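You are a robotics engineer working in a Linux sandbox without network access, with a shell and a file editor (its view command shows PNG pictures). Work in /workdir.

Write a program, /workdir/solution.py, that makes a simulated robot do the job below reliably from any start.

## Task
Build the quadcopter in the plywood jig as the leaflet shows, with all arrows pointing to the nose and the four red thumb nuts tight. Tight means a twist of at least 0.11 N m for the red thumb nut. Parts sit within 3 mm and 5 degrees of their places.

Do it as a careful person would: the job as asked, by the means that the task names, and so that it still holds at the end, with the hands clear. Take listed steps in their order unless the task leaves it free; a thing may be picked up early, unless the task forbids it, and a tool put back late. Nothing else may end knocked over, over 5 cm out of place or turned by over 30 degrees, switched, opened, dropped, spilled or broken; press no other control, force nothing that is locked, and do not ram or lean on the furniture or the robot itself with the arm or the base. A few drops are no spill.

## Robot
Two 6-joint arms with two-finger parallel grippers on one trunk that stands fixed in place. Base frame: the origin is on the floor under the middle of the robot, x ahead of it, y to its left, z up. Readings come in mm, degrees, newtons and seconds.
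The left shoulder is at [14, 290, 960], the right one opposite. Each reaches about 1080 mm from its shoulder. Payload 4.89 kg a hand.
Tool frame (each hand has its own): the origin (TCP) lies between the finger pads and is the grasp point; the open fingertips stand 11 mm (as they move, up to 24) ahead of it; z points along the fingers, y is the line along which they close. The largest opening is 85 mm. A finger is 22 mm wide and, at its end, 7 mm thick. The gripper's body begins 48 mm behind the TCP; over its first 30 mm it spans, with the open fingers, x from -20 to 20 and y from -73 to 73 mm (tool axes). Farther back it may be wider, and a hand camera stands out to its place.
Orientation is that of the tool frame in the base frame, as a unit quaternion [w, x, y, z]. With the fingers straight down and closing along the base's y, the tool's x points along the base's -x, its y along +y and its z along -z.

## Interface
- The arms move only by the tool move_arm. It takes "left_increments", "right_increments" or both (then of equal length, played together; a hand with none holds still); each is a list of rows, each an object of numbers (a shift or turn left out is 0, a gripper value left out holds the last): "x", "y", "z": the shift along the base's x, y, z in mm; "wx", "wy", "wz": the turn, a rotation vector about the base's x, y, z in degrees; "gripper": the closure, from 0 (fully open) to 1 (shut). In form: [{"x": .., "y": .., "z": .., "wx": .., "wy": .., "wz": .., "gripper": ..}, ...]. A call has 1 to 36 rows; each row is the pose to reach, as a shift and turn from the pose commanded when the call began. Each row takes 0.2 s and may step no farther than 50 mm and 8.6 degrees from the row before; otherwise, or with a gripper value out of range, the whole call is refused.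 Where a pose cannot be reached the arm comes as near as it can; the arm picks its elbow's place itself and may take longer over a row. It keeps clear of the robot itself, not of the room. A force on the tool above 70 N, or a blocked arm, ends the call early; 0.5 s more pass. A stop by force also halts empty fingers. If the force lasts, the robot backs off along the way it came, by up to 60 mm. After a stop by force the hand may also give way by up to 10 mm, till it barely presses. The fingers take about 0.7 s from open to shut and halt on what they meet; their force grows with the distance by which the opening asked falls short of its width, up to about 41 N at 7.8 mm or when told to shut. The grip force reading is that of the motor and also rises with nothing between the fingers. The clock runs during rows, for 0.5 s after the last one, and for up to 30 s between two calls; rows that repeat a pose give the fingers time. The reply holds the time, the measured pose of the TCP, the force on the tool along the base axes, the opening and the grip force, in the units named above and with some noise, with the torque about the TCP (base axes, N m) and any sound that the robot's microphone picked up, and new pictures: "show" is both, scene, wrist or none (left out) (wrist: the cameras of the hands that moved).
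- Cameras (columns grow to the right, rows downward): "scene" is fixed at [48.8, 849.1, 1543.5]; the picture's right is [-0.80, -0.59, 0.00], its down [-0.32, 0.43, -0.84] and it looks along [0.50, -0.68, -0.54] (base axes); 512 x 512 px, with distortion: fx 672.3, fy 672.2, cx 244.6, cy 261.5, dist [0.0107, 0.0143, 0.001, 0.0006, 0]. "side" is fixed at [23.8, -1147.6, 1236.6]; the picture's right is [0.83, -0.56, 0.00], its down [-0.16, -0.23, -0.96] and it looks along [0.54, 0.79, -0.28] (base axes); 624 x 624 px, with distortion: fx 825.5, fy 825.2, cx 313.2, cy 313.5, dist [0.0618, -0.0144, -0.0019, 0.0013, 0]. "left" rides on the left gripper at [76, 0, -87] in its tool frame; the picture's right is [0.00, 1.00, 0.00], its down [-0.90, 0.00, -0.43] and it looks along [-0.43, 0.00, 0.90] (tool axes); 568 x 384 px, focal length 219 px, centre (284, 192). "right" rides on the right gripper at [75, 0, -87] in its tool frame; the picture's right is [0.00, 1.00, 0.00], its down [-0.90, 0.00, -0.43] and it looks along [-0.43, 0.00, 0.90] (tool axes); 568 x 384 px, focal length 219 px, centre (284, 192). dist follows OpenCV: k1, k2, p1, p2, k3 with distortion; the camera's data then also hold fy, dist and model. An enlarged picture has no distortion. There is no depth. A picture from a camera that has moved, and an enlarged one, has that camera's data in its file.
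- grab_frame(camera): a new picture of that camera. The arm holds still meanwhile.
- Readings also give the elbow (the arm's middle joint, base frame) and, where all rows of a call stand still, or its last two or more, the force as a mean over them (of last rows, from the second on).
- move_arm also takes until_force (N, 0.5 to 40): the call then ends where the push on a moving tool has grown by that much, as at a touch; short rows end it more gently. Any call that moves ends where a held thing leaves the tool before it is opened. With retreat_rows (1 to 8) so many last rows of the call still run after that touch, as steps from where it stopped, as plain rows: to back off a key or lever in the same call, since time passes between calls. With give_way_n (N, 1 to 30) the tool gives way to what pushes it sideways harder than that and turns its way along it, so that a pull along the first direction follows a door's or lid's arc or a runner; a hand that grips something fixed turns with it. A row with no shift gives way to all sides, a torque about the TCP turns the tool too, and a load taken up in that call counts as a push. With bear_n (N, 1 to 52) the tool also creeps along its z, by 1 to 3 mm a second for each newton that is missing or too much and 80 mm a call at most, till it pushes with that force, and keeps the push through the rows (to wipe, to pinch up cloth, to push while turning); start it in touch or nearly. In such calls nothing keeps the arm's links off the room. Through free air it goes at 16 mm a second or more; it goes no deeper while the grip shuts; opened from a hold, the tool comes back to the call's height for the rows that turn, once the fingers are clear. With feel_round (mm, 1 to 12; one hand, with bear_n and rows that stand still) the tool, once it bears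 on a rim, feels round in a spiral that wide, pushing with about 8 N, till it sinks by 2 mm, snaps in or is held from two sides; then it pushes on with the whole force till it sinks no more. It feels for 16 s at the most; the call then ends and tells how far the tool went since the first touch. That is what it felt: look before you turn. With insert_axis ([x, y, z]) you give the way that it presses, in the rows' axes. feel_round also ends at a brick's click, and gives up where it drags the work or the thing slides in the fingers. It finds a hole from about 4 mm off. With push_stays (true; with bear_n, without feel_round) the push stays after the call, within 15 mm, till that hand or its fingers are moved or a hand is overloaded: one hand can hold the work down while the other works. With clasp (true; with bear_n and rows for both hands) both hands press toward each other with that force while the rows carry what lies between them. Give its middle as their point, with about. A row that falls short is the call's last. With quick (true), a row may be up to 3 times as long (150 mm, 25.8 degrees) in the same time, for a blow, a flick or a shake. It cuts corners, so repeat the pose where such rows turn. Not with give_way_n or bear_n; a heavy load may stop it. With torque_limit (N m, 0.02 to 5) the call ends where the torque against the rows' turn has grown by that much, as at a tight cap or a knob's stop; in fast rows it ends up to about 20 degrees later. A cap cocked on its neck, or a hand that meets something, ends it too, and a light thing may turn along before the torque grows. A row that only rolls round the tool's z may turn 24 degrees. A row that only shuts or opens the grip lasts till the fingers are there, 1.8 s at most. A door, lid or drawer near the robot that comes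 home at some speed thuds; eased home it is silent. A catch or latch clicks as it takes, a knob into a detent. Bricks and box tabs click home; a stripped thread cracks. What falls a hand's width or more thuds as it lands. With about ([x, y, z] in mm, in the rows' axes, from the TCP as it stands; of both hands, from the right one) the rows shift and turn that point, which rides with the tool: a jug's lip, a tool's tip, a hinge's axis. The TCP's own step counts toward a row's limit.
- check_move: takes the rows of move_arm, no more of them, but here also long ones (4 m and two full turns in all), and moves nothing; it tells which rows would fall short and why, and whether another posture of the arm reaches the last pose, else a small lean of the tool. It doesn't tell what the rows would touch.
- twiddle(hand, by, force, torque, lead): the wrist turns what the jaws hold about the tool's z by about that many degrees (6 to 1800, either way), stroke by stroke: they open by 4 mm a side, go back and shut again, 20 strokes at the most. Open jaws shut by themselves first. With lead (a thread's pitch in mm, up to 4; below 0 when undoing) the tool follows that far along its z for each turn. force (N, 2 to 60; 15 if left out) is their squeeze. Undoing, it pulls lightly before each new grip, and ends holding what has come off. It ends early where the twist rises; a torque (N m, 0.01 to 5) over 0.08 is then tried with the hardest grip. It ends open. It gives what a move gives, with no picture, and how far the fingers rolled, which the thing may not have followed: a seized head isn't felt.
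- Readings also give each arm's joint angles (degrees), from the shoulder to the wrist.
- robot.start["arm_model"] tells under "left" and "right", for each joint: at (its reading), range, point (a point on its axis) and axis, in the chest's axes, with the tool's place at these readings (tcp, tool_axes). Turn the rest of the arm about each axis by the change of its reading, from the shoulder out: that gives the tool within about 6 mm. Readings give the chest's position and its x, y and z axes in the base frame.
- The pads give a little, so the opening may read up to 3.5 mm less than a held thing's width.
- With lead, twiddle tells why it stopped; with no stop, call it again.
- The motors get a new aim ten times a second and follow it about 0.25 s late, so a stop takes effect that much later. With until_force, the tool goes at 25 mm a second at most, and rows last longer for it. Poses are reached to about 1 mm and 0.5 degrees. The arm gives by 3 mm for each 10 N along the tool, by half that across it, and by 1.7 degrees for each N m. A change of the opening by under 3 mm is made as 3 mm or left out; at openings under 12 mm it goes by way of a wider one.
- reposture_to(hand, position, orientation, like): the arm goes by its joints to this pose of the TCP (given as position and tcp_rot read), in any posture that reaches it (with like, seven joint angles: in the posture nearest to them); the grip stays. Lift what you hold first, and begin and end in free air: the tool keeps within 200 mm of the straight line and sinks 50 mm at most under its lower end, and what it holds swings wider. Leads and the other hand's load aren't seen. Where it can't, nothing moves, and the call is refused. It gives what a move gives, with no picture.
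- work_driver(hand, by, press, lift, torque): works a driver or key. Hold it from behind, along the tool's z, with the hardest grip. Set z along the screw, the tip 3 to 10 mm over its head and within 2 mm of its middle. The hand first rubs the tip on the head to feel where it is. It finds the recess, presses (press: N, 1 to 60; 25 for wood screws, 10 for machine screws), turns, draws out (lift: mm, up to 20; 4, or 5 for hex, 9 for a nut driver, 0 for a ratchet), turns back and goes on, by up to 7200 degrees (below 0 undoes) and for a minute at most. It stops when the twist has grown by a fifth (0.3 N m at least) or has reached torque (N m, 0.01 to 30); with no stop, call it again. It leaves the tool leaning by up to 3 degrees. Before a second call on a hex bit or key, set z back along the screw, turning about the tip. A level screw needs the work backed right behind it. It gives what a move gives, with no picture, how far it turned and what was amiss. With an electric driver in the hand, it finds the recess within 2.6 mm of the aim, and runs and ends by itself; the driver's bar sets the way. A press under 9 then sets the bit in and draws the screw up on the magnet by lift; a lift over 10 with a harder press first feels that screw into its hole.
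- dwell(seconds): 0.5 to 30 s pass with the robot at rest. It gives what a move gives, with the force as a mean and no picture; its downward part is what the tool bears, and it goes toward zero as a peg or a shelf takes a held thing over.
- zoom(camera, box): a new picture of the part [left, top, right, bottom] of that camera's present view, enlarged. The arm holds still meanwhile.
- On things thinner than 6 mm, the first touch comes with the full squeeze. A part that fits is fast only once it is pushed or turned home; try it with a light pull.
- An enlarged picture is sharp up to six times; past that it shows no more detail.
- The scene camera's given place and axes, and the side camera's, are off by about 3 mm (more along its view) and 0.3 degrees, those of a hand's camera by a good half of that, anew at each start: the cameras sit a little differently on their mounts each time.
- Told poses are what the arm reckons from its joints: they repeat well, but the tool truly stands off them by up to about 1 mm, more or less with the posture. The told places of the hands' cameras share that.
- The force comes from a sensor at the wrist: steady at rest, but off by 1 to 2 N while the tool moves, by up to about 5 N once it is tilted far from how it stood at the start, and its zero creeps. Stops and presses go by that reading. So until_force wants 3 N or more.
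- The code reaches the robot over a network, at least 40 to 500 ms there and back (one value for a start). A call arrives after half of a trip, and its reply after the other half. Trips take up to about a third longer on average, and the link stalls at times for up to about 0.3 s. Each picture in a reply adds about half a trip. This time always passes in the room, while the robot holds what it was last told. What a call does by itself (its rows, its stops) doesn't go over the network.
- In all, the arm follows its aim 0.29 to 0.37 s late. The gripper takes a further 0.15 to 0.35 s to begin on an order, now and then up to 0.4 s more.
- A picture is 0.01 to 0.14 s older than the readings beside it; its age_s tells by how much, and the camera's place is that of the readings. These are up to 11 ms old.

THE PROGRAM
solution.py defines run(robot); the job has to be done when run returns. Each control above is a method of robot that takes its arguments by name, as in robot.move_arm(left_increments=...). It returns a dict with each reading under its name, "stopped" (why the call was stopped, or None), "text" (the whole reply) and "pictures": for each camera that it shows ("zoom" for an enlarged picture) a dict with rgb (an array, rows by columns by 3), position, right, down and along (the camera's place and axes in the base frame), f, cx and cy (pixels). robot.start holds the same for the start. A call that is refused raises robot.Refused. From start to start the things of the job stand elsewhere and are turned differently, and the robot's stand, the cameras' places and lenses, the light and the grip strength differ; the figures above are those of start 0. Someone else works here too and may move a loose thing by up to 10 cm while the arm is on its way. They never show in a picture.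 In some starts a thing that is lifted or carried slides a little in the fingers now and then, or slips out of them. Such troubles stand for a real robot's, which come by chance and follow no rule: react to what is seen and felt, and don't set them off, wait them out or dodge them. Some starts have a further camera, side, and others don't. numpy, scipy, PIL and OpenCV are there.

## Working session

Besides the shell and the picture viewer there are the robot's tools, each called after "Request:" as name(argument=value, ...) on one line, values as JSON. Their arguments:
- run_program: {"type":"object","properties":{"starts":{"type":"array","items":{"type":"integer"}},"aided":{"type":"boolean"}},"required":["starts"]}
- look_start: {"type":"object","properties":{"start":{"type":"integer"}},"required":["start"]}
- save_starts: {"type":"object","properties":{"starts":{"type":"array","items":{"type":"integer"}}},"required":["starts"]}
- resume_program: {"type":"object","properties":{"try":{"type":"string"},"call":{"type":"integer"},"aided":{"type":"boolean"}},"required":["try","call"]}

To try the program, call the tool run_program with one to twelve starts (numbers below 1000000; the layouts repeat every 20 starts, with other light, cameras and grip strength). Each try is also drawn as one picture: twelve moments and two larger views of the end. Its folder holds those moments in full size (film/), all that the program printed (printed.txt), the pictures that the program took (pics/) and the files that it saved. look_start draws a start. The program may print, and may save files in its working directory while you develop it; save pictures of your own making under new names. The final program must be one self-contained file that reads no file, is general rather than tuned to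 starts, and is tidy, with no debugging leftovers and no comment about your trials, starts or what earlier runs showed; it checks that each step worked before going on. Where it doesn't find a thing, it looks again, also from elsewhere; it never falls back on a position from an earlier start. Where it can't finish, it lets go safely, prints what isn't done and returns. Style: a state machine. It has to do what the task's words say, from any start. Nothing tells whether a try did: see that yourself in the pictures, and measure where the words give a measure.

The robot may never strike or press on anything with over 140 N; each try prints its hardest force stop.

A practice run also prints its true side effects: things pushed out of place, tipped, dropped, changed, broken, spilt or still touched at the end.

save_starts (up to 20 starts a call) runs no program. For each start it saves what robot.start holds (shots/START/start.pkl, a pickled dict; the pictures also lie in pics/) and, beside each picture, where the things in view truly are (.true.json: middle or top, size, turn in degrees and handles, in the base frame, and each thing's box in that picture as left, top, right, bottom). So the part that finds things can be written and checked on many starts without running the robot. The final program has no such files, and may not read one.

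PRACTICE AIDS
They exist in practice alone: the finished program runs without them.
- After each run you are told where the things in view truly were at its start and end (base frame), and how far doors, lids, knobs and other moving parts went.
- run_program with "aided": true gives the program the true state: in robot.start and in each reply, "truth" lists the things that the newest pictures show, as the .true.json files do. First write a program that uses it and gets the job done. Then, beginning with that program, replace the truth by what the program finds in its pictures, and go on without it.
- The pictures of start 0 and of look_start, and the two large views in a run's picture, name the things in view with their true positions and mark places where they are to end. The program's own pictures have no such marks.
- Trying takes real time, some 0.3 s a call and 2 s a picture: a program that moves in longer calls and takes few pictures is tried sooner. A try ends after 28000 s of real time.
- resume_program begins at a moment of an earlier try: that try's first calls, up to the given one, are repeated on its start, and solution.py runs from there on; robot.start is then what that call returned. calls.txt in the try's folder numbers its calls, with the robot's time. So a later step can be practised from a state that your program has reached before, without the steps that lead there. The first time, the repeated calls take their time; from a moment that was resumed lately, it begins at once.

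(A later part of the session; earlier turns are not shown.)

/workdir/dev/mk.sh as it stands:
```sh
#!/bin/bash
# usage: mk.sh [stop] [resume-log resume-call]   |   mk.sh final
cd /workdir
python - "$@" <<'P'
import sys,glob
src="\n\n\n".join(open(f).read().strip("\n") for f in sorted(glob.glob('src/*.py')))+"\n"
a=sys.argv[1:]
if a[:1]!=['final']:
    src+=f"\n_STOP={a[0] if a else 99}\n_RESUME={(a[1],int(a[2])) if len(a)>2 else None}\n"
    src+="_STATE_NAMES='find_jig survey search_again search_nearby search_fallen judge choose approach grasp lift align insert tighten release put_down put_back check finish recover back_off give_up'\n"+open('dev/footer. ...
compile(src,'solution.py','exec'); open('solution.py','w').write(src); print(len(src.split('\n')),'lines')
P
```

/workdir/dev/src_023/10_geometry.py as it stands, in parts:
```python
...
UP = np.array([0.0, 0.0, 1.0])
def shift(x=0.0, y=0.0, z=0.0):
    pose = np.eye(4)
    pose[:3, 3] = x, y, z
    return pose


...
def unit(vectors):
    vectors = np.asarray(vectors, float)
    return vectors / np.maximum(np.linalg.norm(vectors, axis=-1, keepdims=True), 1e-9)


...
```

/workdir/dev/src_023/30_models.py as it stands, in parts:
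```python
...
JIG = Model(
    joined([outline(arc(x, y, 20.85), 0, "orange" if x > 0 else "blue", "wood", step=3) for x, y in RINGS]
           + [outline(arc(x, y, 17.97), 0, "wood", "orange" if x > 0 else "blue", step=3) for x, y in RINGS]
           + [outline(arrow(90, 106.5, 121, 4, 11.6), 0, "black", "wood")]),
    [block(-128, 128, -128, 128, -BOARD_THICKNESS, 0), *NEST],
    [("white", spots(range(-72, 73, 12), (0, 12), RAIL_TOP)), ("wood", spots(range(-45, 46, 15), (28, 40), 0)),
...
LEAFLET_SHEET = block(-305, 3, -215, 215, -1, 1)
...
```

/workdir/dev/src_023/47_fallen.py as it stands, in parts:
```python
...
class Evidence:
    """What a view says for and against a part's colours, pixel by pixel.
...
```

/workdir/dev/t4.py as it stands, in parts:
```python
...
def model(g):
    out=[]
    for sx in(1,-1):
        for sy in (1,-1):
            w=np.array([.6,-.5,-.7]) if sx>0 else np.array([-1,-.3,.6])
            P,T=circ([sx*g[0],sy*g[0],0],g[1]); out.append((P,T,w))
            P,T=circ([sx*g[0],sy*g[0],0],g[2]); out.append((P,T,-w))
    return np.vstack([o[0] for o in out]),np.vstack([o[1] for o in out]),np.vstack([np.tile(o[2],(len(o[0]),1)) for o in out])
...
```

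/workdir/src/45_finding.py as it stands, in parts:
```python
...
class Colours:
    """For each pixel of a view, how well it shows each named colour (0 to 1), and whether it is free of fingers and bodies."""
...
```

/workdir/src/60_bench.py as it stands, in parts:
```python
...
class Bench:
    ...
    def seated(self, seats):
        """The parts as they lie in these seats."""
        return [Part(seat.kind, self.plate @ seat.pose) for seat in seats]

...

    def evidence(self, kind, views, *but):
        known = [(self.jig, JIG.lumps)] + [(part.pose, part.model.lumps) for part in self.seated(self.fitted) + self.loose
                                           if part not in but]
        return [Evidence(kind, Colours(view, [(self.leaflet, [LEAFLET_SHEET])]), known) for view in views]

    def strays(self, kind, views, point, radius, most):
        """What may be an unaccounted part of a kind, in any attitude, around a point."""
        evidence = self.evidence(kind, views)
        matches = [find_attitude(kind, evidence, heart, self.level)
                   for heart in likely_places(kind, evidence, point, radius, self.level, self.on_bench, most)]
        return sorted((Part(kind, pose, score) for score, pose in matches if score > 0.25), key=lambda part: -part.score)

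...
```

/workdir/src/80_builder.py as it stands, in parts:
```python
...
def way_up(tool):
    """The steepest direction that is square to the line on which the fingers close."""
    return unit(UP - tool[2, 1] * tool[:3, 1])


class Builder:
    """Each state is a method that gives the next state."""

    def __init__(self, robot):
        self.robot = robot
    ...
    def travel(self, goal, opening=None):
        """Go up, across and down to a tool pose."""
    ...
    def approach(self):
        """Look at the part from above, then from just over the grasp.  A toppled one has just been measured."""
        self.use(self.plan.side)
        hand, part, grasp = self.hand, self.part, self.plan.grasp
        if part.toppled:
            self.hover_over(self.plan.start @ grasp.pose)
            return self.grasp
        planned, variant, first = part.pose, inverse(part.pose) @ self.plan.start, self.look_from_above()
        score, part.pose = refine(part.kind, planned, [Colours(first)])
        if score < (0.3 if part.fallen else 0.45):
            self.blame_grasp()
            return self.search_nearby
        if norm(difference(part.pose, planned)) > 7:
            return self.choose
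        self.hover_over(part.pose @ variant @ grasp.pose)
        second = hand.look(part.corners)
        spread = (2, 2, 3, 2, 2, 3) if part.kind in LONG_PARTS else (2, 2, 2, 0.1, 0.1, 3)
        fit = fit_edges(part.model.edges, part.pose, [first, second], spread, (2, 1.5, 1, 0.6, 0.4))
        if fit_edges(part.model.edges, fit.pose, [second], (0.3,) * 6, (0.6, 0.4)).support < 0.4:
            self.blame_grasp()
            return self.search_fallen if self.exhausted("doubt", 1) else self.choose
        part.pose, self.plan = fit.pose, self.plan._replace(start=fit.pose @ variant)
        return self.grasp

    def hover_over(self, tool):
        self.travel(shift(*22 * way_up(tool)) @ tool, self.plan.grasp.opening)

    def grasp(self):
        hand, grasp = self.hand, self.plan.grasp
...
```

```bash
cd /workdir; sed -n 272,300p src/60_bench.py; cat src/70_hand.py | head -105
```

```text
            return lambda start: Transfers(kind, start, obstacles).best(pinches(kind), goals)

        upright = places(UPRIGHT, 14)
        plan = (self.plan_stopover(transfers, grasps(kind), upright, np.eye(4), to_a_seat)
                or self.plan_stopover(transfers, pinches(kind), upright, LETTING_GO, to_a_seat))
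        for least_lean, stage, following in ((TOPPLED, ON_ITS_SIDE, UPRIGHT), (180 - TOPPLED, UPSIDE_DOWN, ON_ITS_SIDE)):
            if not plan and lean(part.pose) > least_lean:
                plan = self.plan_stopover(transfers, pinches(kind), places(stage, 6), LETTING_GO, to_lie(following))
        return plan

    @staticmethod
    def plan_stopover(transfers, choices, places, above, plan_onward):
        """The best of the first few plans to one of these places from which there is a plan onward, or None."""
        options = []
        for poses in places:
            for plan in filter(None, (transfers.best(choices, [above @ pose]) for pose in poses)):
                plan = plan._replace(goal=inverse(above) @ plan.goal)
                onward = plan_onward(plan.goal)
                options += [(plan.cost + onward.cost, plan)] if onward else []
            if len(options) > 5:
                break
        return min(options, key=lambda option: option[0])[1] if options else None
# ---------------------------------------------------------------- one arm with its gripper and camera

ROWS_PER_CALL = 36
FINGER_BOXES = ([142, 192, 426, 384], [213, 288, 355, 384])
SURVEY_BOXES = ([40, 20, 324, 212], [244, 20, 528, 212])
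PAD_GIVE = 4.5  # the opening may read this much less than a held part's width


def share_in_view(tool, points):
    """How many of the points would be in the picture of a hand at this pose (0 to 1)."""
    local = apply(inverse(tool @ CAMERA), points)
    return (np.abs(FOCAL * local[:, :2]) < PICTURE_SIZE / 2 * local[:, 2:]).all(1).mean()


class Halted(Exception):
    """A move through what should be free air was cut short."""


class Dropped(Exception):
    """The held part is no longer between the fingers."""


class Hand:
    def __init__(self, robot, side):
        self.robot, self.side = robot, side
        self.mount = None
        self.offset = np.zeros(6)  # from the told pose to the one that the camera's data imply
        self.held_width = 0.0
        self.note(robot.start)
        self.lose_track()

    def note(self, reply):
        w, x, y, z = reply[f"{self.side}_tcp_rot"]
        self.told = shift(*reply[f"{self.side}_position"])
        self.told[:3, :3] = Rotation.from_quat([x, y, z, w]).as_matrix()
        self.opening = reply[f"{self.side}_width"]
        return reply

    def lose_track(self):
        """The commanded pose is not known any more.  The readings after the next free moves will tell it."""
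        self.commanded, self.free_moves = self.told, 0

    @property
    def pose(self):
        """Where the tool is."""
        return nudged(self.told, self.offset)

    @property
    def aim(self):
        """Where the tool was last sent.  The arm takes a pose only to about a millimetre."""
        return nudged(self.commanded, self.offset)

    # ------------------------------------------------------------ moving

    def play(self, poses, opening=None, **options):
        """Run one call with a row for each pose.  Gives why it was stopped, or None."""
        steps = [difference(pose, self.aim) for pose in poses]
        rows = [dict(zip(("x", "y", "z", "wx", "wy", "wz"), step.round(3).tolist())) for step in steps]
        if opening is not None:
            rows[0]["gripper"] = float(np.clip(1 - opening / WIDE_OPEN, 0, 1))
        reply = self.note(self.robot.move_arm(**{f"{self.side}_increments": rows}, **options))
        self.commanded, stopped = nudged(self.commanded, steps[-1]), reply["stopped"]
        if self.held_width and self.opening < self.held_width - PAD_GIVE:
            self.lose_track()
            raise Dropped
        if stopped and "as was asked" in stopped:
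            self.commanded[2, 3] = self.told[2, 3]
        elif stopped or "bear_n" in options or "out of reach" in reply["text"]:
            self.lose_track()
        return stopped

    def move(self, *poses, pace=40.0, opening=None):
        """Go through free air by way of these poses."""
        path = [self.aim]
        for pose in poses:
            path += line(self.side, path[-1], pose, pace) if norm(difference(pose, path[-1])) > 0.01 else []
        path = path[1:] + path[-1:]
        while path:
            count = sum(1 for _ in itertools.takewhile(
                lambda pose: norm(difference(pose, self.aim)[3:]) < 160, path[:ROWS_PER_CALL]))
            stopped = self.play(path[:count], opening)
            if stopped or norm(difference(path[count - 1], self.pose)) > 15:
                self.lose_track()
                raise Halted(stopped or "the arm fell short")
            path, opening = path[count:], None
        self.free_moves += 1
        self.commanded = nudged(self.commanded, max(0.2, 1 / self.free_moves) * difference(self.told, self.commanded))

    def feel_down(self, tool, legs, force, way=UP):
        """Go down along a line to a tool pose until a touch.  A leg is (height over it, step size)."""
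        heights = [(place(self.aim) - place(tool)) @ way] * 3
        for end, step in legs:
            if end < heights[-1]:
                heights += np.linspace(heights[-1], end, int(np.ceil((heights[-1] - end) / step)) + 1)[1:].tolist()
        path = [shift(*height * way) @ tool for height in heights]
        if norm(difference(path[0], self.aim)) > 5:
            self.move(path[0], pace=10)
        return any(self.play(path[first:first + ROWS_PER_CALL], until_force=force)
                   for first in range(0, len(path), ROWS_PER_CALL))

    def feel_round(self):
        """Bear down and circle until the held part sinks."""
        self.play([self.aim] * 3, bear_n=8, feel_round=2.5, insert_axis=[0, 0, -1])

    def twiddle(self, **options):
```

```bash
cd /workdir/dev; python - <<'P'
from ed import *
import os
os.chdir('/workdir')
def sub(f,a,b):
    s=open(f).read(); assert s.count(a)==1,(f,a,s.count(a)); open(f,'w').write(s.replace(a,b))
f='src/80_builder.py'
sub(f,"            self.hover_over(self.plan.start @ grasp.pose)\n","            self.travel(hovering(self.plan.start @ grasp.pose), grasp.opening)\n")
sub(f,"        self.hover_over(part.pose @ variant @ grasp.pose)\n","        self.travel(hovering(part.pose @ variant @ grasp.pose))\n")
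sub(f,'''    def hover_over(self, tool):
        self.travel(shift(*22 * way_up(tool)) @ tool, self.plan.grasp.opening)

''','')
sub(f,'''    return unit(UP - tool[2, 1] * tool[:3, 1])
''','''    return unit(UP - tool[2, 1] * tool[:3, 1])


def hovering(tool):
    """The tool pose just over a grasp."""
    return shift(*22 * way_up(tool)) @ tool
''')
f='src/60_bench.py'
sub(f,'''    def evidence(self, kind, views, *but):
        known = [(self.jig, JIG.lumps)] + [(part.pose, part.model.lumps) for part in self.seated(self.fitted) + self.loose
                                           if part not in but]
        return [Evidence(kind, Colours(view, [(self.leaflet, [LEAFLET_SHEET])]), known) for view in views]

    def strays(self, kind, views, point, radius, most):
        """What may be an unaccounted part of a kind, in any attitude, around a point."""
        evidence = self.evidence(kind, views)
''','''    def strays(self, kind, views, point, radius, most):
        """What may be an unaccounted part of a kind, in any attitude, around a point."""
        known = [(self.jig, JIG.lumps)] + [(part.pose, part.model.lumps) for part in self.seated(self.fitted) + self.loose]
        evidence = [Evidence(kind, Colours(view, [(self.leaflet, [LEAFLET_SHEET])]), known) for view in views]
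''')
P
cd /workdir; grep -n "\.evidence(" src/*.py dev/footer.py dev/exp_*.py dev/reg.py dev/plan.py dev/t6[16].py; cat src/10_geometry.py src/50_room.py
```

```text
"""Build the quadcopter in its jig.

Lengths are in mm and angles in degrees.  A pose is a 4x4 matrix.  Each part has its own
frame: origin on its underside, x toward the nose (for an arm: toward the motor), z up.
"""
import functools
import itertools
from collections import Counter, namedtuple

import cv2
import numpy as np
from scipy.spatial import ConvexHull
from scipy.spatial.transform import Rotation

# ---------------------------------------------------------------- poses

UP = np.array([0.0, 0.0, 1.0])


def shift(x=0.0, y=0.0, z=0.0):
    pose = np.eye(4)
    pose[:3, 3] = x, y, z
    return pose


def turn(x=0.0, y=0.0, z=0.0):
    """The pose that turns by the rotation vector (x, y, z)."""
    pose = np.eye(4)
    pose[:3, :3] = Rotation.from_rotvec([x, y, z], degrees=True).as_matrix()
    return pose


def level_pose(x, y, z, yaw):
    return shift(x, y, z) @ turn(z=yaw)


def inverse(pose):
    return np.linalg.inv(pose)


def apply(pose, points):
    return np.asarray(points, float) @ pose[:3, :3].T + pose[:3, 3]


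def place(pose):
    return pose[:3, 3]


def rotation_vector(pose):
    return Rotation.from_matrix(pose[:3, :3]).as_rotvec(degrees=True)


def nudged(pose, step):
    """The pose shifted by step[:3] and turned about its own origin by step[3:]."""
    result = turn(*step[3:]) @ pose
    result[:3, 3] = place(pose) + step[:3]
    return result


def difference(pose, origin):
    """The step for which nudged(origin, step) is pose."""
    return np.r_[place(pose) - place(origin), rotation_vector(pose @ inverse(origin))]


def heading(pose):
    return np.degrees(np.arctan2(pose[1, 0], pose[0, 0]))


def lean(pose):
    """The angle between the pose's z and the vertical."""
    return np.degrees(np.arccos(np.clip(pose[2, 2], -1, 1)))


def wrap(angle):
    return (angle + 180) % 360 - 180


def unit(vectors):
    vectors = np.asarray(vectors, float)
    return vectors / np.maximum(np.linalg.norm(vectors, axis=-1, keepdims=True), 1e-9)


def norm(vector):
    return float(np.linalg.norm(vector))

# ---------------------------------------------------------------- reach

ARM_BASE = {"left": np.array([60.0, 420.0, 960.0]), "right": np.array([60.0, -420.0, 960.0])}
WRIST_OFFSET = {"left": -134.0, "right": 134.0}
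HAND_LENGTH, WRIST_LINK = 242.0, 100.0
LEAST_STRETCH, EASY_STRETCH, FULL_STRETCH, FULL_ROLL = 200.0, 770.0, 815.5, 168.0
LOWEST_FOREARM = BOARD_LEVEL + 100

# stretch: from the shoulder to the forearm's end.  height: of that end.  roll: the last joint's angle.
Posture = namedtuple("Posture", "stretch height roll")


def wrist_link(side, wrist, axis):
    """The direction from the wrist to the forearm's end, with the fingers along an axis: the tool's x at no roll."""
    x, y, _ = np.moveaxis(wrist - ARM_BASE[side], -1, 0)
    azimuth = np.arctan2(y, x) - np.arcsin(np.clip(WRIST_OFFSET[side] / np.hypot(x, y), -1, 1))
    return unit(np.cross(np.stack([-np.sin(azimuth), np.cos(azimuth), np.zeros_like(x)], -1), axis))


def posture(side, tools):
    """The Posture for one tool pose or for an array of them."""
    x, y, axis, point = np.moveaxis(tools[..., :3, :], -1, 0)
    wrist = point - HAND_LENGTH * axis
    link = wrist_link(side, wrist, axis)
    end = wrist + WRIST_LINK * link
    stretch = np.sqrt(np.maximum(((end - ARM_BASE[side]) ** 2).sum(-1) - WRIST_OFFSET[side] ** 2, 0))
    return Posture(stretch, end[..., 2], np.degrees(np.arctan2((link * y).sum(-1), (link * x).sum(-1))))


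def tool_pose(side, point, axis, roll):
    pose, link = shift(*point), wrist_link(side, point - HAND_LENGTH * axis, axis)
    pose[:3, :3] = np.c_[link, np.cross(axis, link), axis]
    return pose @ turn(z=-roll)


def strain(side, tools, full_roll=FULL_ROLL):
    """0 for a pose that the arm takes with ease, more toward its limits and infinite beyond."""
    stretch, height, roll = posture(side, tools)
    within = (LEAST_STRETCH < stretch) & (stretch < FULL_STRETCH) & (height > LOWEST_FOREARM) & (np.abs(roll) < full_roll)
    reaching = np.maximum(0, (stretch - EASY_STRETCH) / (FULL_STRETCH - EASY_STRETCH))
    return np.where(within, 4 * reaching ** 2 + 8 * reaching ** 12 + (roll / full_roll) ** 4, np.inf)


def line(side, start, end, pace, turn_pace=7.0):
    """Poses from one tool pose on to another, in steps, rolling the way that the wrist can."""
    rolls = posture(side, start).roll, posture(side, end).roll
    angle = max(norm(rotation_vector(end @ inverse(start))), abs(rolls[1] - rolls[0]))
    count = int(max(norm(place(end) - place(start)) / pace, angle / turn_pace)) + 1
    while True:
        poses = [tool_pose(side, (1 - s) * place(start) + s * place(end), unit((1 - s) * start[:3, 2] + s * end[:3, 2]),
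                           (1 - s) * rolls[0] + s * rolls[1]) for s in np.linspace(0, 1, count + 1)]
        if all(norm(difference(b, a)[3:]) < turn_pace + 1 for a, b in zip(poses, poses[1:])):
            return poses[1:]
        count += 1 + count // 4


# ---------------------------------------------------------------- clearance

TOUCHING, AMPLE_GAP = 0.5, 9.0


def edge_points(blocks, step=3.0):
    """Points along the edges of blocks."""
    points = []
    for low, high in np.asarray(blocks, float):
        for axis in range(3):
            ticks = list(zip(low, high))
            ticks[axis] = np.linspace(low[axis], high[axis], int((high[axis] - low[axis]) / step) + 2)
            points += itertools.product(*ticks)
    return np.array(points)


def distances(points, blocks):
    """For each point, the least distance to blocks, below 0 inside."""
    excess = np.maximum(blocks[:, None, 0] - points, points - blocks[:, None, 1])
    return (np.sqrt((np.maximum(excess, 0) ** 2).sum(2)) + np.minimum(excess.max(2), 0)).min(0)


class Solid:
    """Blocks in their own frame."""

    def __init__(self, blocks):
        self.blocks = np.asarray(blocks, float)
        self.corners = corner_points(blocks)
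        self.low, self.high = self.corners.min(0), self.corners.max(0)

    def edges(self):
        return edge_points(self.blocks)


@functools.cache
def part_solid(kind):
    return Solid(MODELS[kind].blocks)


@functools.cache
def hand_solid(narrow, wide):
    """The room that the hand takes while the fingers move between two openings."""
    both = np.array([gripper_blocks(narrow), gripper_blocks(wide)])
    return Solid([*np.stack([both[:, :, 0].min(0), both[:, :, 1].max(0)], 1), *HAND_BLOCKS])


class Obstacle:
    """A solid at a pose, or with no solid just points."""

    def __init__(self, pose, solid=None, points=None):
        self.inward, self.solid = inverse(pose), solid
        self.points = apply(pose, solid.edges if solid else points)
        self.centre = self.points.sum(0) / max(len(self.points), 1)
        self.radius = np.linalg.norm(self.points - self.centre, axis=1).max(initial=0)

    def gap(self, pose, solid):
        """The distance to a solid at a pose: exact up to AMPLE_GAP, and at most that."""
        gap = distances(apply(self.inward @ pose, solid.corners), self.solid.blocks).min() if self.solid else np.inf
        if gap < 0:
            return gap
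        points = (self.points - place(pose)) @ pose[:3, :3]
        near = ((points > solid.low - AMPLE_GAP) & (points < solid.high + AMPLE_GAP)).all(1)
        return min(gap, distances(points[near], solid.blocks).min(initial=AMPLE_GAP))


def crowding(pose, solid, obstacles):
    """0 for a solid with ample room, more as things come near and infinite where it touches one."""
    centres = (np.array([obstacle.centre for obstacle in obstacles]) - place(pose)) @ pose[:3, :3]
    total = 0.0
    for obstacle, distance in zip(obstacles, distances(centres, solid.blocks)):
        gap = obstacle.gap(pose, solid) if distance < obstacle.radius + AMPLE_GAP else AMPLE_GAP
        if gap < TOUCHING:
            return np.inf
        total += 6 * (1 - gap / AMPLE_GAP) ** 3
    return total
```

```bash
cd /workdir; EXP=recover dev/mk.sh && cp -r src dev/src_024
```

```text
2332 lines
```

Request:
run_program(starts=[62,63,67,71,1021,1025,1030,1032,1036,1039], aided=true)

```text
start 62: the program ran to its end; ended at 1552 s after 396 calls; force stops 0; side effects: none; picture: runs/024_start62/film.png
truly, at the start (base frame, mm): stud plate middle [777.0, 27.0, 776.0], turned 142.0 degrees; orange motor arm middle [700.0, 377.0, 771.0], turned -88.0 degrees; orange motor arm middle [619.0, 335.0, 761.0], turned -71.0 degrees; blue motor arm middle [820.0, 351.0, 767.0], turned -76.0 degrees; blue motor arm middle [894.0, 377.0, 771.0], turned -92.0 degrees; battery deck middle [863.0, -203.0, 756.0], turned -90.0 degrees; speed controller middle [727.0, -71.0, 745.0], turned -74.0 degrees; flight controller middle [678.0, -282.0, 744.0], turned 110.0 degrees; camera pod middle [739.0, -148.0, 752.0], turned 37.0 degrees; video transmitter middle [643.0,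 -197.0, 756.0], turned -45.0 degrees; frame spacer middle [655.0, -120.0, 755.0], turned -53.0 degrees; frame spacer middle [644.0, 212.0, 755.0], turned 15.0 degrees; frame spacer middle [833.0, -281.0, 755.0], turned 171.0 degrees; frame spacer middle [628.0, 91.0, 755.0], turned -97.0 degrees; red thumb nut middle [663.0, -53.0, 746.0], turned -57.0 degrees; red thumb nut middle [623.0, 142.0, 746.0], turned -27.0 degrees
truly, at the end (base frame, mm): stud plate middle [785.0, 130.0, 784.0], turned -90.0 degrees; orange motor arm middle [720.0, 67.0, 778.0], turned -135.0 degrees; orange motor arm middle [721.0, 195.0, 778.0], turned 135.0 degrees; blue motor arm middle [849.0, 194.0, 778.0], turned 44.0 degrees; blue motor arm middle [848.0, 66.0, 778.0], turned -45.0 degrees; battery deck middle [784.0, 130.0, 801.0], turned -91.0 degrees; speed controller middle [790.0, 130.0, 774.0], turned -91.0 degrees; flight controller middle [784.0, 130.0, 784.0], turned -91.0 degrees; camera pod middle [716.0, 130.0, 775.0], turned -90.0 degrees; video transmitter middle [863.0, 130.0, 779.0], turned -90.0 degrees; frame spacer middle [753.0, 163.0, 784.0], turned -70.0 degrees; frame spacer middle [816.0, 98.0, 784.0], turned -46.0 degrees; frame spacer middle [817.0, 162.0, 784.0], turned -145.0 degrees; frame spacer middle [752.0, 98.0, 784.0], turned -35.0 degrees; red thumb nut middle [817.0, 162.0, 807.0], turned -43.0 degrees; red thumb nut middle [816.0, 98.0, 807.0], turned -73.0 degrees
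The quadcopter is built and its four thumb nuts are tight.

start 63: the program ran to its end; ended at 1472 s after 453 calls; force stops 0; side effects: none; picture: runs/024_start63/film.png
truly, at the start (base frame, mm): stud plate middle [782.0, -26.0, 776.0], turned -33.0 degrees; orange motor arm middle [659.0, 386.0, 764.0], turned -45.0 degrees; orange motor arm middle [829.0, 377.0, 771.0], turned -91.0 degrees; blue motor arm middle [765.0, 377.0, 771.0], turned -89.0 degrees; blue motor arm middle [894.0, 377.0, 771.0], turned -92.0 degrees; battery deck middle [863.0, -203.0, 756.0], turned -90.0 degrees; speed controller middle [740.0, -52.0, 745.0], turned -90.0 degrees; flight controller middle [628.0, 176.0, 744.0], turned 0.0 degrees; camera pod middle [665.0, -275.0, 752.0], turned 139.0 degrees; video transmitter middle [741.0, -258.0, 756.0], turned -90.0 degrees; frame spacer middle [607.0, 14.0, 755.0], turned 86.0 degrees; frame spacer middle [627.0, 124.0, 755.0], turned -119.0 degrees; frame spacer middle [616.0, -130.0, 755.0], turned 165.0 degrees; frame spacer middle [603.0, -35.0, 755.0], turned -114.0 degrees; red thumb nut middle [603.0, -182.0, 746.0], turned -10.0 degrees; red thumb nut middle [828.0, -288.0, 746.0], turned -128.0 degrees
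truly, at the end (base frame, mm): stud plate middle [785.0, 130.0, 784.0], turned -90.0 degrees; orange motor arm middle [720.0, 193.0, 778.0], turned 136.0 degrees; orange motor arm middle [721.0, 66.0, 778.0], turned -135.0 degrees; blue motor arm middle [850.0, 67.0, 778.0], turned -44.0 degrees; blue motor arm middle [848.0, 195.0, 778.0], turned 46.0 degrees; battery deck middle [785.0, 130.0, 801.0], turned -90.0 degrees; speed controller middle [790.0, 130.0, 774.0], turned -90.0 degrees; flight controller middle [785.0, 130.0, 784.0], turned -90.0 degrees; camera pod middle [716.0, 129.0, 775.0], turned -90.0 degrees; video transmitter middle [863.0, 130.0, 779.0], turned -89.0 degrees; frame spacer middle [816.0, 163.0, 784.0], turned 158.0 degrees; frame spacer middle [753.0, 97.0, 784.0], turned -58.0 degrees; frame spacer middle [752.0, 161.0, 784.0], turned 160.0 degrees; frame spacer middle [817.0, 98.0, 784.0], turned -111.0 degrees; red thumb nut middle [816.0, 162.0, 807.0], turned -8.0 degrees; red thumb nut middle [753.0, 98.0, 807.0], turned -50.0 degrees
The quadcopter is built and its four thumb nuts are tight.

start 67: the program ran to its end; ended at 1496 s after 456 calls; force stops 0; side effects: none; picture: runs/024_start67/film.png
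truly, at the start (base frame, mm): stud plate middle [884.0, 67.0, 776.0], turned -92.0 degrees; orange motor arm middle [736.0, 388.0, 771.0], turned -87.0 degrees; orange motor arm middle [865.0, 391.0, 771.0], turned -90.0 degrees; blue motor arm middle [801.0, 389.0, 771.0], turned -88.0 degrees; blue motor arm middle [931.0, 392.0, 771.0], turned -91.0 degrees; battery deck middle [913.0, -203.0, 756.0], turned -90.0 degrees; speed controller middle [712.0, -204.0, 745.0], turned 98.0 degrees; flight controller middle [682.0, -269.0, 744.0], turned 1.0 degrees; camera pod middle [662.0, 51.0, 752.0], turned -64.0 degrees; video transmitter middle [800.0, -282.0, 756.0], turned -90.0 degrees; frame spacer middle [781.0, -52.0, 755.0], turned 62.0 degrees; frame spacer middle [806.0, -133.0, 755.0], turned 119.0 degrees; frame spacer middle [897.0, -276.0, 755.0], turned 1.0 degrees; frame spacer middle [682.0, -47.0, 755.0], turned -152.0 degrees; red thumb nut middle [693.0, -11.0, 746.0], turned 134.0 degrees; red thumb nut middle [711.0, -137.0, 746.0], turned 164.0 degrees
truly, at the end (base frame, mm): stud plate middle [835.0, 130.0, 784.0], turned -90.0 degrees; orange motor arm middle [771.0, 194.0, 778.0], turned 135.0 degrees; orange motor arm middle [771.0, 66.0, 778.0], turned -135.0 degrees; blue motor arm middle [900.0, 193.0, 778.0], turned 44.0 degrees; blue motor arm middle [898.0, 65.0, 778.0], turned -46.0 degrees; battery deck middle [835.0, 130.0, 801.0], turned -90.0 degrees; speed controller middle [840.0, 130.0, 774.0], turned -91.0 degrees; flight controller middle [835.0, 130.0, 784.0], turned -91.0 degrees; camera pod middle [767.0, 130.0, 775.0], turned -90.0 degrees; video transmitter middle [913.0, 129.0, 779.0], turned -90.0 degrees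; frame spacer middle [803.0, 162.0, 784.0], turned 46.0 degrees; frame spacer middle [866.0, 98.0, 784.0], turned 113.0 degrees; frame spacer middle [867.0, 162.0, 784.0], turned 30.0 degrees; frame spacer middle [802.0, 98.0, 784.0], turned -90.0 degrees; red thumb nut middle [867.0, 162.0, 807.0], turned 66.0 degrees; red thumb nut middle [803.0, 162.0, 807.0], turned 168.0 degrees
The quadcopter is built and its four thumb nuts are tight.

start 71: the program ran to its end; ended at 1584 s after 485 calls; force stops 0; side effects: none; picture: runs/024_start71/film.png
truly, at the start (base frame, mm): stud plate middle [789.0, -29.0, 778.0], turned -111.0 degrees; orange motor arm middle [700.0, 327.0, 769.0], turned 82.0 degrees; orange motor arm middle [829.0, 377.0, 771.0], turned -91.0 degrees; blue motor arm middle [625.0, 412.0, 761.0], turned -94.0 degrees; blue motor arm middle [894.0, 377.0, 771.0], turned -92.0 degrees; battery deck middle [867.0, -202.0, 756.0], turned -90.0 degrees; speed controller middle [737.0, -67.0, 745.0], turned -91.0 degrees; flight controller middle [988.0, -160.0, 745.0], turned 92.0 degrees; camera pod middle [711.0, -140.0, 752.0], turned -151.0 degrees; video transmitter middle [624.0, -200.0, 756.0], turned 76.0 degrees; frame spacer middle [622.0, 111.0, 755.0], turned 26.0 degrees; frame spacer middle [678.0, -53.0, 755.0], turned 71.0 degrees; frame spacer middle [625.0, 77.0, 755.0], turned -125.0 degrees; frame spacer middle [636.0, -21.0, 755.0], turned -99.0 degrees; red thumb nut middle [622.0, 228.0, 746.0], turned 64.0 degrees; red thumb nut middle [733.0, -214.0, 746.0], turned -71.0 degrees
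truly, at the end (base frame, mm): stud plate middle [785.0, 130.0, 784.0], turned -90.0 degrees; orange motor arm middle [720.0, 193.0, 778.0], turned 136.0 degrees; orange motor arm middle [722.0, 65.0, 778.0], turned -134.0 degrees; blue motor arm middle [849.0, 195.0, 778.0], turned 46.0 degrees; blue motor arm middle [850.0, 67.0, 778.0], turned -44.0 degrees; battery deck middle [785.0, 130.0, 801.0], turned -90.0 degrees; speed controller middle [791.0, 130.0, 774.0], turned -90.0 degrees; flight controller middle [785.0, 130.0, 784.0], turned -90.0 degrees; camera pod middle [717.0, 129.0, 775.0], turned -90.0 degrees; video transmitter middle [864.0, 131.0, 779.0], turned -89.0 degrees; frame spacer middle [753.0, 162.0, 784.0], turned 23.0 degrees; frame spacer middle [817.0, 162.0, 784.0], turned 133.0 degrees; frame spacer middle [753.0, 98.0, 784.0], turned -50.0 degrees; frame spacer middle [817.0, 98.0, 784.0], turned -145.0 degrees; red thumb nut middle [753.0, 162.0, 807.0], turned -17.0 degrees; red thumb nut middle [817.0, 162.0, 807.0], turned -80.0 degrees
The quadcopter is built and its four thumb nuts are tight.

start 1021: the program ran to its end; ended at 1663 s after 520 calls; force stops 0; side effects: none; picture: runs/024_start1021/film.png
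truly, at the start (base frame, mm): stud plate middle [854.0, -52.0, 777.0], turned 162.0 degrees; orange motor arm middle [652.0, 361.0, 767.0], turned -99.0 degrees; orange motor arm middle [792.0, 370.0, 771.0], turned -91.0 degrees; blue motor arm middle [743.0, 380.0, 771.0], turned -92.0 degrees; blue motor arm middle [873.0, 374.0, 771.0], turned -95.0 degrees; battery deck middle [863.0, -203.0, 756.0], turned -90.0 degrees; speed controller middle [691.0, -54.0, 745.0], turned -123.0 degrees; flight controller middle [726.0, -138.0, 745.0], turned -90.0 degrees; camera pod middle [617.0, -165.0, 752.0], turned -90.0 degrees; video transmitter middle [829.0, -290.0, 756.0], turned -97.0 degrees; frame spacer middle [616.0, 211.0, 755.0], turned -14.0 degrees; frame spacer middle [614.0, 103.0, 755.0], turned 128.0 degrees; frame spacer middle [725.0, -263.0, 755.0], turned -166.0 degrees; frame spacer middle [644.0, 67.0, 755.0], turned 115.0 degrees; red thumb nut middle [605.0, -16.0, 746.0], turned -101.0 degrees; red thumb nut middle [606.0, -117.0, 746.0], turned -172.0 degrees
truly, at the end (base frame, mm): stud plate middle [785.0, 130.0, 784.0], turned -90.0 degrees; orange motor arm middle [721.0, 194.0, 778.0], turned 135.0 degrees; orange motor arm middle [720.0, 67.0, 778.0], turned -135.0 degrees; blue motor arm middle [849.0, 66.0, 778.0], turned -45.0 degrees; blue motor arm middle [849.0, 193.0, 778.0], turned 45.0 degrees; battery deck middle [785.0, 130.0, 801.0], turned -90.0 degrees; speed controller middle [790.0, 130.0, 774.0], turned -90.0 degrees; flight controller middle [785.0, 130.0, 784.0], turned -90.0 degrees; camera pod middle [716.0, 131.0, 775.0], turned -90.0 degrees; video transmitter middle [863.0, 129.0, 779.0], turned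 -90.0 degrees; frame spacer middle [753.0, 162.0, 784.0], turned -47.0 degrees; frame spacer middle [753.0, 98.0, 784.0], turned -129.0 degrees; frame spacer middle [817.0, 162.0, 784.0], turned -155.0 degrees; frame spacer middle [817.0, 98.0, 784.0], turned 84.0 degrees; red thumb nut middle [753.0, 162.0, 807.0], turned -148.0 degrees; red thumb nut middle [817.0, 98.0, 807.0], turned -101.0 degrees
The quadcopter is built and its four thumb nuts are tight.

start 1025: the program ran to its end; ended at 2671 s after 1066 calls; force stops 0; side effects: none; picture: runs/024_start1025/film.png
truly, at the start (base frame, mm): stud plate middle [857.0, -122.0, 775.0], turned 15.0 degrees; orange motor arm middle [648.0, 156.0, 766.0], turned -102.0 degrees; orange motor arm middle [807.0, 303.0, 771.0], turned -93.0 degrees; blue motor arm middle [743.0, 306.0, 771.0], turned -91.0 degrees; blue motor arm middle [873.0, 300.0, 771.0], turned -94.0 degrees; battery deck middle [863.0, -303.0, 756.0], turned -90.0 degrees; speed controller middle [741.0, -146.0, 745.0], turned -93.0 degrees; flight controller middle [661.0, -146.0, 744.0], turned 100.0 degrees; camera pod middle [736.0, -273.0, 752.0], turned 173.0 degrees; video transmitter middle [785.0, -385.0, 756.0], turned -85.0 degrees; frame spacer middle [698.0, -315.0, 755.0], turned 141.0 degrees; frame spacer middle [612.0, -105.0, 755.0], turned -80.0 degrees; frame spacer middle [641.0, -351.0, 755.0], turned 98.0 degrees; frame spacer middle [971.0, -265.0, 755.0], turned 114.0 degrees; red thumb nut middle [689.0, -252.0, 746.0], turned -34.0 degrees; red thumb nut middle [636.0, -53.0, 746.0], turned -123.0 degrees
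truly, at the end (base frame, mm): stud plate middle [785.0, 30.0, 784.0], turned -90.0 degrees; orange motor arm middle [720.0, -34.0, 778.0], turned -135.0 degrees; orange motor arm middle [723.0, 96.0, 778.0], turned 133.0 degrees; blue motor arm middle [849.0, -34.0, 778.0], turned -46.0 degrees; blue motor arm middle [849.0, 94.0, 778.0], turned 45.0 degrees; battery deck middle [785.0, 30.0, 801.0], turned -90.0 degrees; speed controller middle [790.0, 30.0, 775.0], turned -91.0 degrees; flight controller middle [785.0, 30.0, 785.0], turned -91.0 degrees; camera pod middle [717.0, 30.0, 775.0], turned -90.0 degrees; video transmitter middle [751.0, -46.0, 760.0], turned -46.0 degrees; frame spacer middle [771.0, -60.0, 767.0], turned 143.0 degrees; frame spacer middle [754.0, 62.0, 784.0], turned -96.0 degrees; frame spacer middle [817.0, -2.0, 784.0], turned 67.0 degrees; frame spacer middle [817.0, 62.0, 784.0], turned 144.0 degrees; red thumb nut middle [753.0, -2.0, 807.0], turned 55.0 degrees; red thumb nut middle [717.0, -16.0, 758.0], turned -75.0 degrees
The quadcopter is built and its four thumb nuts are tight.

start 1030: the program ran to its end; ended at 2560 s after 1166 calls; force stops 0; side effects: quad arm on the floor; quad nut on the floor; picture: runs/024_start1030/film.png
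truly, at the start (base frame, mm): stud plate middle [745.0, -20.0, 776.0], turned -31.0 degrees; orange motor arm middle [676.0, 257.0, 769.0], turned 86.0 degrees; orange motor arm middle [829.0, 327.0, 771.0], turned -91.0 degrees; blue motor arm middle [616.0, 305.0, 761.0], turned -92.0 degrees; blue motor arm middle [894.0, 327.0, 771.0], turned -92.0 degrees; battery deck middle [887.0, -253.0, 756.0], turned -89.0 degrees; speed controller middle [710.0, -134.0, 745.0], turned 144.0 degrees; flight controller middle [616.0, -135.0, 745.0], turned -62.0 degrees; camera pod middle [749.0, -225.0, 752.0], turned -68.0 degrees; video transmitter middle [725.0, -301.0, 756.0], turned -74.0 degrees; frame spacer middle [807.0, -341.0, 755.0], turned 64.0 degrees; frame spacer middle [618.0, 101.0, 755.0], turned 145.0 degrees; frame spacer middle [784.0, -293.0, 755.0], turned 121.0 degrees; frame spacer middle [627.0, -31.0, 755.0], turned -71.0 degrees; red thumb nut middle [661.0, -256.0, 746.0], turned 130.0 degrees; red thumb nut middle [651.0, -337.0, 746.0], turned -115.0 degrees
truly, at the end (base frame, mm): stud plate middle [785.0, 80.0, 784.0], turned -90.0 degrees; orange motor arm middle [720.0, 143.0, 778.0], turned 136.0 degrees; orange motor arm middle [721.0, 15.0, 778.0], turned -135.0 degrees; blue motor arm middle [500.0, 401.0, 13.0], turned 65.0 degrees; blue motor arm middle [848.0, 145.0, 777.0], turned 46.0 degrees; battery deck middle [785.0, 80.0, 801.0], turned -90.0 degrees; speed controller middle [790.0, 80.0, 774.0], turned -90.0 degrees; flight controller middle [784.0, 80.0, 784.0], turned -90.0 degrees; camera pod middle [716.0, 80.0, 775.0], turned -90.0 degrees; video transmitter middle [863.0, 81.0, 779.0], turned -89.0 degrees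; frame spacer middle [817.0, 112.0, 784.0], turned 115.0 degrees; frame spacer middle [817.0, 49.0, 778.0], turned 101.0 degrees; frame spacer middle [753.0, 112.0, 784.0], turned 77.0 degrees; frame spacer middle [753.0, 48.0, 784.0], turned -39.0 degrees; red thumb nut middle [817.0, 48.0, 807.0], turned 82.0 degrees; red thumb nut middle [1052.0, -333.0, 8.0], turned 61.0 degrees
The quadcopter is built and its four thumb nuts are tight.

start 1032: the program ran to its end; ended at 2564 s after 936 calls; force stops 0; side effects: none; picture: runs/024_start1032/film.png
truly, at the start (base frame, mm): stud plate middle [913.0, -237.0, 778.0], turned -90.0 degrees; orange motor arm middle [699.0, 101.0, 767.0], turned 101.0 degrees; orange motor arm middle [879.0, 227.0, 771.0], turned -91.0 degrees; blue motor arm middle [718.0, 318.0, 771.0], turned -78.0 degrees; blue motor arm middle [944.0, 227.0, 771.0], turned -92.0 degrees; battery deck middle [913.0, -353.0, 756.0], turned -90.0 degrees; speed controller middle [783.0, -193.0, 745.0], turned -89.0 degrees; flight controller middle [770.0, -369.0, 744.0], turned -44.0 degrees; camera pod middle [691.0, -241.0, 752.0], turned 165.0 degrees; video transmitter middle [813.0, -455.0, 756.0], turned 126.0 degrees; frame spacer middle [889.0, -167.0, 755.0], turned -88.0 degrees; frame spacer middle [655.0, -197.0, 755.0], turned -8.0 degrees; frame spacer middle [677.0, -20.0, 755.0], turned -134.0 degrees; frame spacer middle [674.0, -82.0, 755.0], turned -130.0 degrees; red thumb nut middle [700.0, -391.0, 746.0], turned 82.0 degrees; red thumb nut middle [1098.0, -217.0, 746.0], turned 172.0 degrees
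truly, at the end (base frame, mm): stud plate middle [835.0, -20.0, 784.0], turned -90.0 degrees; orange motor arm middle [770.0, 44.0, 778.0], turned 135.0 degrees; orange motor arm middle [771.0, -84.0, 778.0], turned -134.0 degrees; blue motor arm middle [899.0, -84.0, 778.0], turned -46.0 degrees; blue motor arm middle [899.0, 44.0, 778.0], turned 45.0 degrees; battery deck middle [849.0, -195.0, 748.0], turned -90.0 degrees; speed controller middle [840.0, -20.0, 775.0], turned -90.0 degrees; flight controller middle [835.0, -20.0, 785.0], turned -90.0 degrees; camera pod middle [766.0, -20.0, 775.0], turned -90.0 degrees; video transmitter middle [914.0, -19.0, 779.0], turned -90.0 degrees; frame spacer middle [867.0, 13.0, 784.0], turned -111.0 degrees; frame spacer middle [803.0, 12.0, 784.0], turned -52.0 degrees; frame spacer middle [803.0, -52.0, 784.0], turned -112.0 degrees; frame spacer middle [867.0, -52.0, 784.0], turned 138.0 degrees; red thumb nut middle [784.0, -51.0, 760.0], turned -127.0 degrees; red thumb nut middle [1132.0, -269.0, 746.0], turned 170.0 degrees
The quadcopter is built and its four thumb nuts are tight.

start 1036: the program ran to its end; ended at 1728 s after 515 calls; force stops 0; side effects: none; picture: runs/024_start1036/film.png
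truly, at the start (base frame, mm): stud plate middle [804.0, -163.0, 778.0], turned -144.0 degrees; orange motor arm middle [692.0, 291.0, 771.0], turned -84.0 degrees; orange motor arm middle [821.0, 300.0, 771.0], turned -87.0 degrees; blue motor arm middle [757.0, 296.0, 771.0], turned -85.0 degrees; blue motor arm middle [887.0, 304.0, 771.0], turned -88.0 degrees; battery deck middle [863.0, -303.0, 756.0], turned -90.0 degrees; speed controller middle [721.0, -204.0, 745.0], turned -70.0 degrees; flight controller middle [619.0, -32.0, 744.0], turned 123.0 degrees; camera pod middle [662.0, -307.0, 752.0], turned -154.0 degrees; video transmitter middle [781.0, -390.0, 756.0], turned 93.0 degrees; frame spacer middle [706.0, -334.0, 755.0], turned 1.0 degrees; frame spacer middle [966.0, -280.0, 755.0], turned 135.0 degrees; frame spacer middle [629.0, 93.0, 755.0], turned 174.0 degrees; frame spacer middle [617.0, 50.0, 755.0], turned -38.0 degrees; red thumb nut middle [609.0, 136.0, 746.0], turned -118.0 degrees; red thumb nut middle [645.0, -156.0, 746.0], turned 141.0 degrees
truly, at the end (base frame, mm): stud plate middle [785.0, 30.0, 784.0], turned -90.0 degrees; orange motor arm middle [721.0, -35.0, 778.0], turned -134.0 degrees; orange motor arm middle [720.0, 94.0, 778.0], turned 135.0 degrees; blue motor arm middle [848.0, 94.0, 778.0], turned 46.0 degrees; blue motor arm middle [850.0, -34.0, 778.0], turned -44.0 degrees; battery deck middle [785.0, 30.0, 801.0], turned -90.0 degrees; speed controller middle [790.0, 30.0, 774.0], turned -90.0 degrees; flight controller middle [784.0, 30.0, 784.0], turned -90.0 degrees; camera pod middle [716.0, 30.0, 775.0], turned -90.0 degrees; video transmitter middle [863.0, 30.0, 779.0], turned -90.0 degrees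; frame spacer middle [753.0, -2.0, 784.0], turned 47.0 degrees; frame spacer middle [817.0, 62.0, 784.0], turned 162.0 degrees; frame spacer middle [752.0, 62.0, 784.0], turned 86.0 degrees; frame spacer middle [817.0, -2.0, 784.0], turned -101.0 degrees; red thumb nut middle [816.0, 62.0, 807.0], turned 121.0 degrees; red thumb nut middle [817.0, -2.0, 807.0], turned 172.0 degrees
The quadcopter is built and its four thumb nuts are tight.

start 1039: the program ran to its end; ended at 1971 s after 601 calls; force stops 0; side effects: none; picture: runs/024_start1039/film.png
truly, at the start (base frame, mm): stud plate middle [841.0, 12.0, 776.0], turned -108.0 degrees; orange motor arm middle [666.0, 276.0, 761.0], turned -87.0 degrees; orange motor arm middle [879.0, 327.0, 771.0], turned -91.0 degrees; blue motor arm middle [781.0, 400.0, 771.0], turned -43.0 degrees; blue motor arm middle [944.0, 327.0, 771.0], turned -92.0 degrees; battery deck middle [922.0, -263.0, 756.0], turned -87.0 degrees; speed controller middle [743.0, -100.0, 745.0], turned -70.0 degrees; flight controller middle [751.0, -178.0, 745.0], turned -70.0 degrees; camera pod middle [662.0, -25.0, 752.0], turned -136.0 degrees; video transmitter middle [727.0, -292.0, 756.0], turned -128.0 degrees; frame spacer middle [681.0, -108.0, 755.0], turned 112.0 degrees; frame spacer middle [667.0, 124.0, 755.0], turned 30.0 degrees; frame spacer middle [845.0, -343.0, 755.0], turned -117.0 degrees; frame spacer middle [803.0, -229.0, 755.0], turned -153.0 degrees; red thumb nut middle [1036.0, -101.0, 746.0], turned 0.0 degrees; red thumb nut middle [799.0, -275.0, 746.0], turned -117.0 degrees
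truly, at the end (base frame, mm): stud plate middle [835.0, 80.0, 784.0], turned -90.0 degrees; orange motor arm middle [770.0, 17.0, 778.0], turned -135.0 degrees; orange motor arm middle [771.0, 145.0, 778.0], turned 135.0 degrees; blue motor arm middle [900.0, 143.0, 778.0], turned 43.0 degrees; blue motor arm middle [898.0, 15.0, 778.0], turned -46.0 degrees; battery deck middle [835.0, 80.0, 801.0], turned -91.0 degrees; speed controller middle [839.0, 80.0, 774.0], turned -90.0 degrees; flight controller middle [834.0, 80.0, 784.0], turned -90.0 degrees; camera pod middle [766.0, 81.0, 775.0], turned -90.0 degrees; video transmitter middle [913.0, 79.0, 779.0], turned -91.0 degrees; frame spacer middle [803.0, 113.0, 784.0], turned 98.0 degrees; frame spacer middle [802.0, 48.0, 784.0], turned 78.0 degrees; frame spacer middle [867.0, 112.0, 784.0], turned -72.0 degrees; frame spacer middle [866.0, 48.0, 784.0], turned -169.0 degrees; red thumb nut middle [803.0, 112.0, 807.0], turned 20.0 degrees; red thumb nut middle [802.0, 48.0, 807.0], turned -63.0 degrees
The quadcopter is built and its four thumb nuts are tight.
```

```bash
cd /workdir/dev; export OMP_NUM_THREADS=1; python epi.py 024 | cut -c1-220 | head -150
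```

```text
--- 024_start1021
 30-53 stud plate: take SLIP GONE id.82/8
 200-233 video transmitter: relay take
 252-270 spacer: take INJ id.94/0
 306-324 spacer: take INJ id.94/90
 324-359 spacer: pinch90>0 id.94/0 take
 457-478 thumb nut: take INJ GONE id.96/0
 478-520 thumb nut: relay take
   END fitted 18 real 2773 cpu 127 MB 263
--- 024_start1025
 48-67 orange arm: take INJ id.69/90
 67-105 orange arm: pinch90>0 id.66/5 take
 124-152 blue arm: take INJ GONE id.50/94 id.53/92
 152-271 blue arm: pinch92>90 SLIP id.54/97 pinch97>90 id.81/90 pinch90>0 id.67/5 take REALIGN HIGH take nearby id.62/24 take GONE id.66/23
 328-357 flight controller: take*2 nearby take
 357-377 camera pod: take INJ id.71/91
 377-415 camera pod: pinch91>0 id.85/0 take
 415-452 video transmitter: take INJ id.65/162 again
 452-570 video transmitter: relay*2 id.65/162 again relay nearby relay id.66/162 again id.65/162 again relay id.67/163 again give_up SKIP:mitter cannot be taken
 589-637 spacer: take INJ HIGH take SLIP id.89/0 take
 655-669 spacer: take nearby id.83/89
 669-701 spacer: pinch91>0 id.88/0 take MISS id.91/0
 701-717 spacer: take MISS id.91/0
 717-732 spacer: take MISS id.86/0
 732-747 spacer: take MISS id.89/0
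 747-762 spacer: take MISS id.86/0
 762-777 spacer: take MISS id.90/0
 777-792 spacer: take MISS id.89/0
 792-807 spacer: take MISS id.87/0
 807-823 spacer: take MISS id.91/0
 823-838 spacer: take MISS id.88/0
 838-853 spacer: take MISS id.89/0
 853-868 spacer: take MISS id.92/0
 868-883 spacer: take MISS id.90/0
 883-898 spacer: take MISS id.92/0 give_up SKIP:er could not be fitted
 941-958 thumb nut: take SLIP id.87/0
 1010-1065 thumb nut: take INJ id.88/0 again*3 id.82/0 again*2 give_up SKIP:mb nut cannot be taken
   END fitted 18 real 3371 cpu 602 MB 407
--- 024_start1030
 48-67 orange arm: take SLIP id.70/90
 67-119 orange arm: relay pinch90>0 id.77/5 take
 119-140 orange arm: take*2
 159-384 blue arm: take SLIP again*5 give_up SKIP:blue arm was not found
 402-420 flight controller: take INJ id.92/0
 420-438 flight controller: take SLIP id.90/0
 438-454 flight controller: take*2 nearby id.78/0
 490-508 video transmitter: take INJ id.80/0
 562-637 spacer: take GONE id-*5 id.96/0
 656-674 battery deck: take INJ id.89/0
 674-691 battery deck: take MISS id.90/0
 691-729 battery deck: pinch0>0 id.91/0 take
 729-900 thumb nut: take INJ id.46/80 id.45/91 id.48/93 id.47/72 id.45/84 id.49/81 id.49/89 id.47/78 id.46/89 id.49/87 id.46/88 id.47/81 take
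 924-1007 thumb nut: take again*2
 1007-1165 thumb nut: take nearby relay nearby id.50/87 id.48/80 id.45/87 id.41/88 id.49/86 id.45/92 id.49/80 id.47/85 id.48/84 id.50/75 id.48/87 id.43/100 id.44/95 id.46/85 id.53/106 again id.50/81 again*2 give_up SKIP:
   END fitted 18 real 3401 cpu 492 MB 433
--- 024_start1032
 68-90 orange arm: take INJ GONE id.80/91
 90-142 orange arm: pinch91>90 id.81/93 pinch93>0 id.80/4 take
 198-216 flight controller: take INJ id.92/0
 234-252 camera pod: take INJ id.85/177
 252-306 camera pod: pinch177>90 id.87/91 pinch91>0 id.94/0 take
 360-377 spacer: take INJ id.92/0
 413-431 battery deck: take INJ id.89/0
 431-446 battery deck: take MISS id.90/0
 446-461 battery deck: take MISS id.90/0
 461-476 battery deck: take MISS id.89/0
 476-491 battery deck: take MISS id.89/0
 491-506 battery deck: take MISS id.90/0
 506-521 battery deck: take MISS id.90/0
 521-536 battery deck: take MISS id.89/0
 536-551 battery deck: take MISS id.90/0
 551-566 battery deck: take MISS id.90/0
 566-581 battery deck: take MISS id.90/0
 581-596 battery deck: take MISS id.89/0
 596-611 battery deck: take MISS id.90/0
 611-626 battery deck: take MISS id.89/0
 626-641 battery deck: take MISS id.89/0
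 641-656 battery deck: take MISS id.90/0 give_up SKIP:ck could not be fitted
 656-677 thumb nut: take INJ GONE id.71/86
 709-727 thumb nut: take INJ id.92/0
 759-868 thumb nut: relay*2 nearby id.60/88 again*3 id.51/119 again*2 give_up SKIP:mb nut cannot be taken
 759-935 thumb nut: again*3 id.55/94 again*2 give_up SKIP:mb nut cannot be taken
   END fitted 18 real 3255 cpu 431 MB 354
--- 024_start1036
 48-70 orange arm: take INJ GONE id.76/91
 70-124 orange arm: pinch91>90 id.77/87 pinch87>0 id.70/9 take
 143-160 blue arm: take SLIP id.69/0
 196-214 speed controller: take INJ id.98/0
 307-325 spacer: take INJ id.84/0
 421-439 thumb nut: take INJ id.92/0
   END fitted 18 real 2779 cpu 135 MB 318
--- 024_start1039
 30-48 stud plate: take INJ id.82/5
 122-142 blue arm: take*2 INJ id.61/89
 142-177 blue arm: pinch89>0 id.74/5 take
 213-241 camera pod: take*2 nearby take INJ id.97/0
 259-291 video transmitter: relay take
 291-309 spacer: take INJ id.93/0
 327-344 spacer: take INJ id.91/0
 399-417 battery deck: take INJ id.91/0
 417-432 battery deck: take MISS id.89/0
 432-447 battery deck: take MISS id.90/0
 516-558 thumb nut: relay take
 558-601 thumb nut: relay take
   END fitted 18 real 3073 cpu 149 MB 297
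--- 024_start62
   END fitted 18 real 2726 cpu 84 MB 200
--- 024_start63
 86-125 blue arm: take put_back take nearby take
 125-143 blue arm: take SLIP id.77/0
 216-248 video transmitter: relay take
 248-276 spacer: take REALIGN
   END fitted 18 real 2657 cpu 97 MB 275
--- 024_start67
 180-213 video transmitter: relay take
 213-241 spacer: take REALIGN
 370-413 thumb nut: relay take
 413-456 thumb nut: relay take
   END fitted 18 real 2736 cpu 91 MB 216
--- 024_start71
 141-174 flight controller: relay take
 304-322 thumb nut: take SLIP id.90/87
 322-383 thumb nut: pinch87>90 id.78/97 pinch97>0 id.79/0 take
 383-401 thumb nut: take SLIP id.93/0
   END fitted 18 real 2644 cpu 127 MB 239
```

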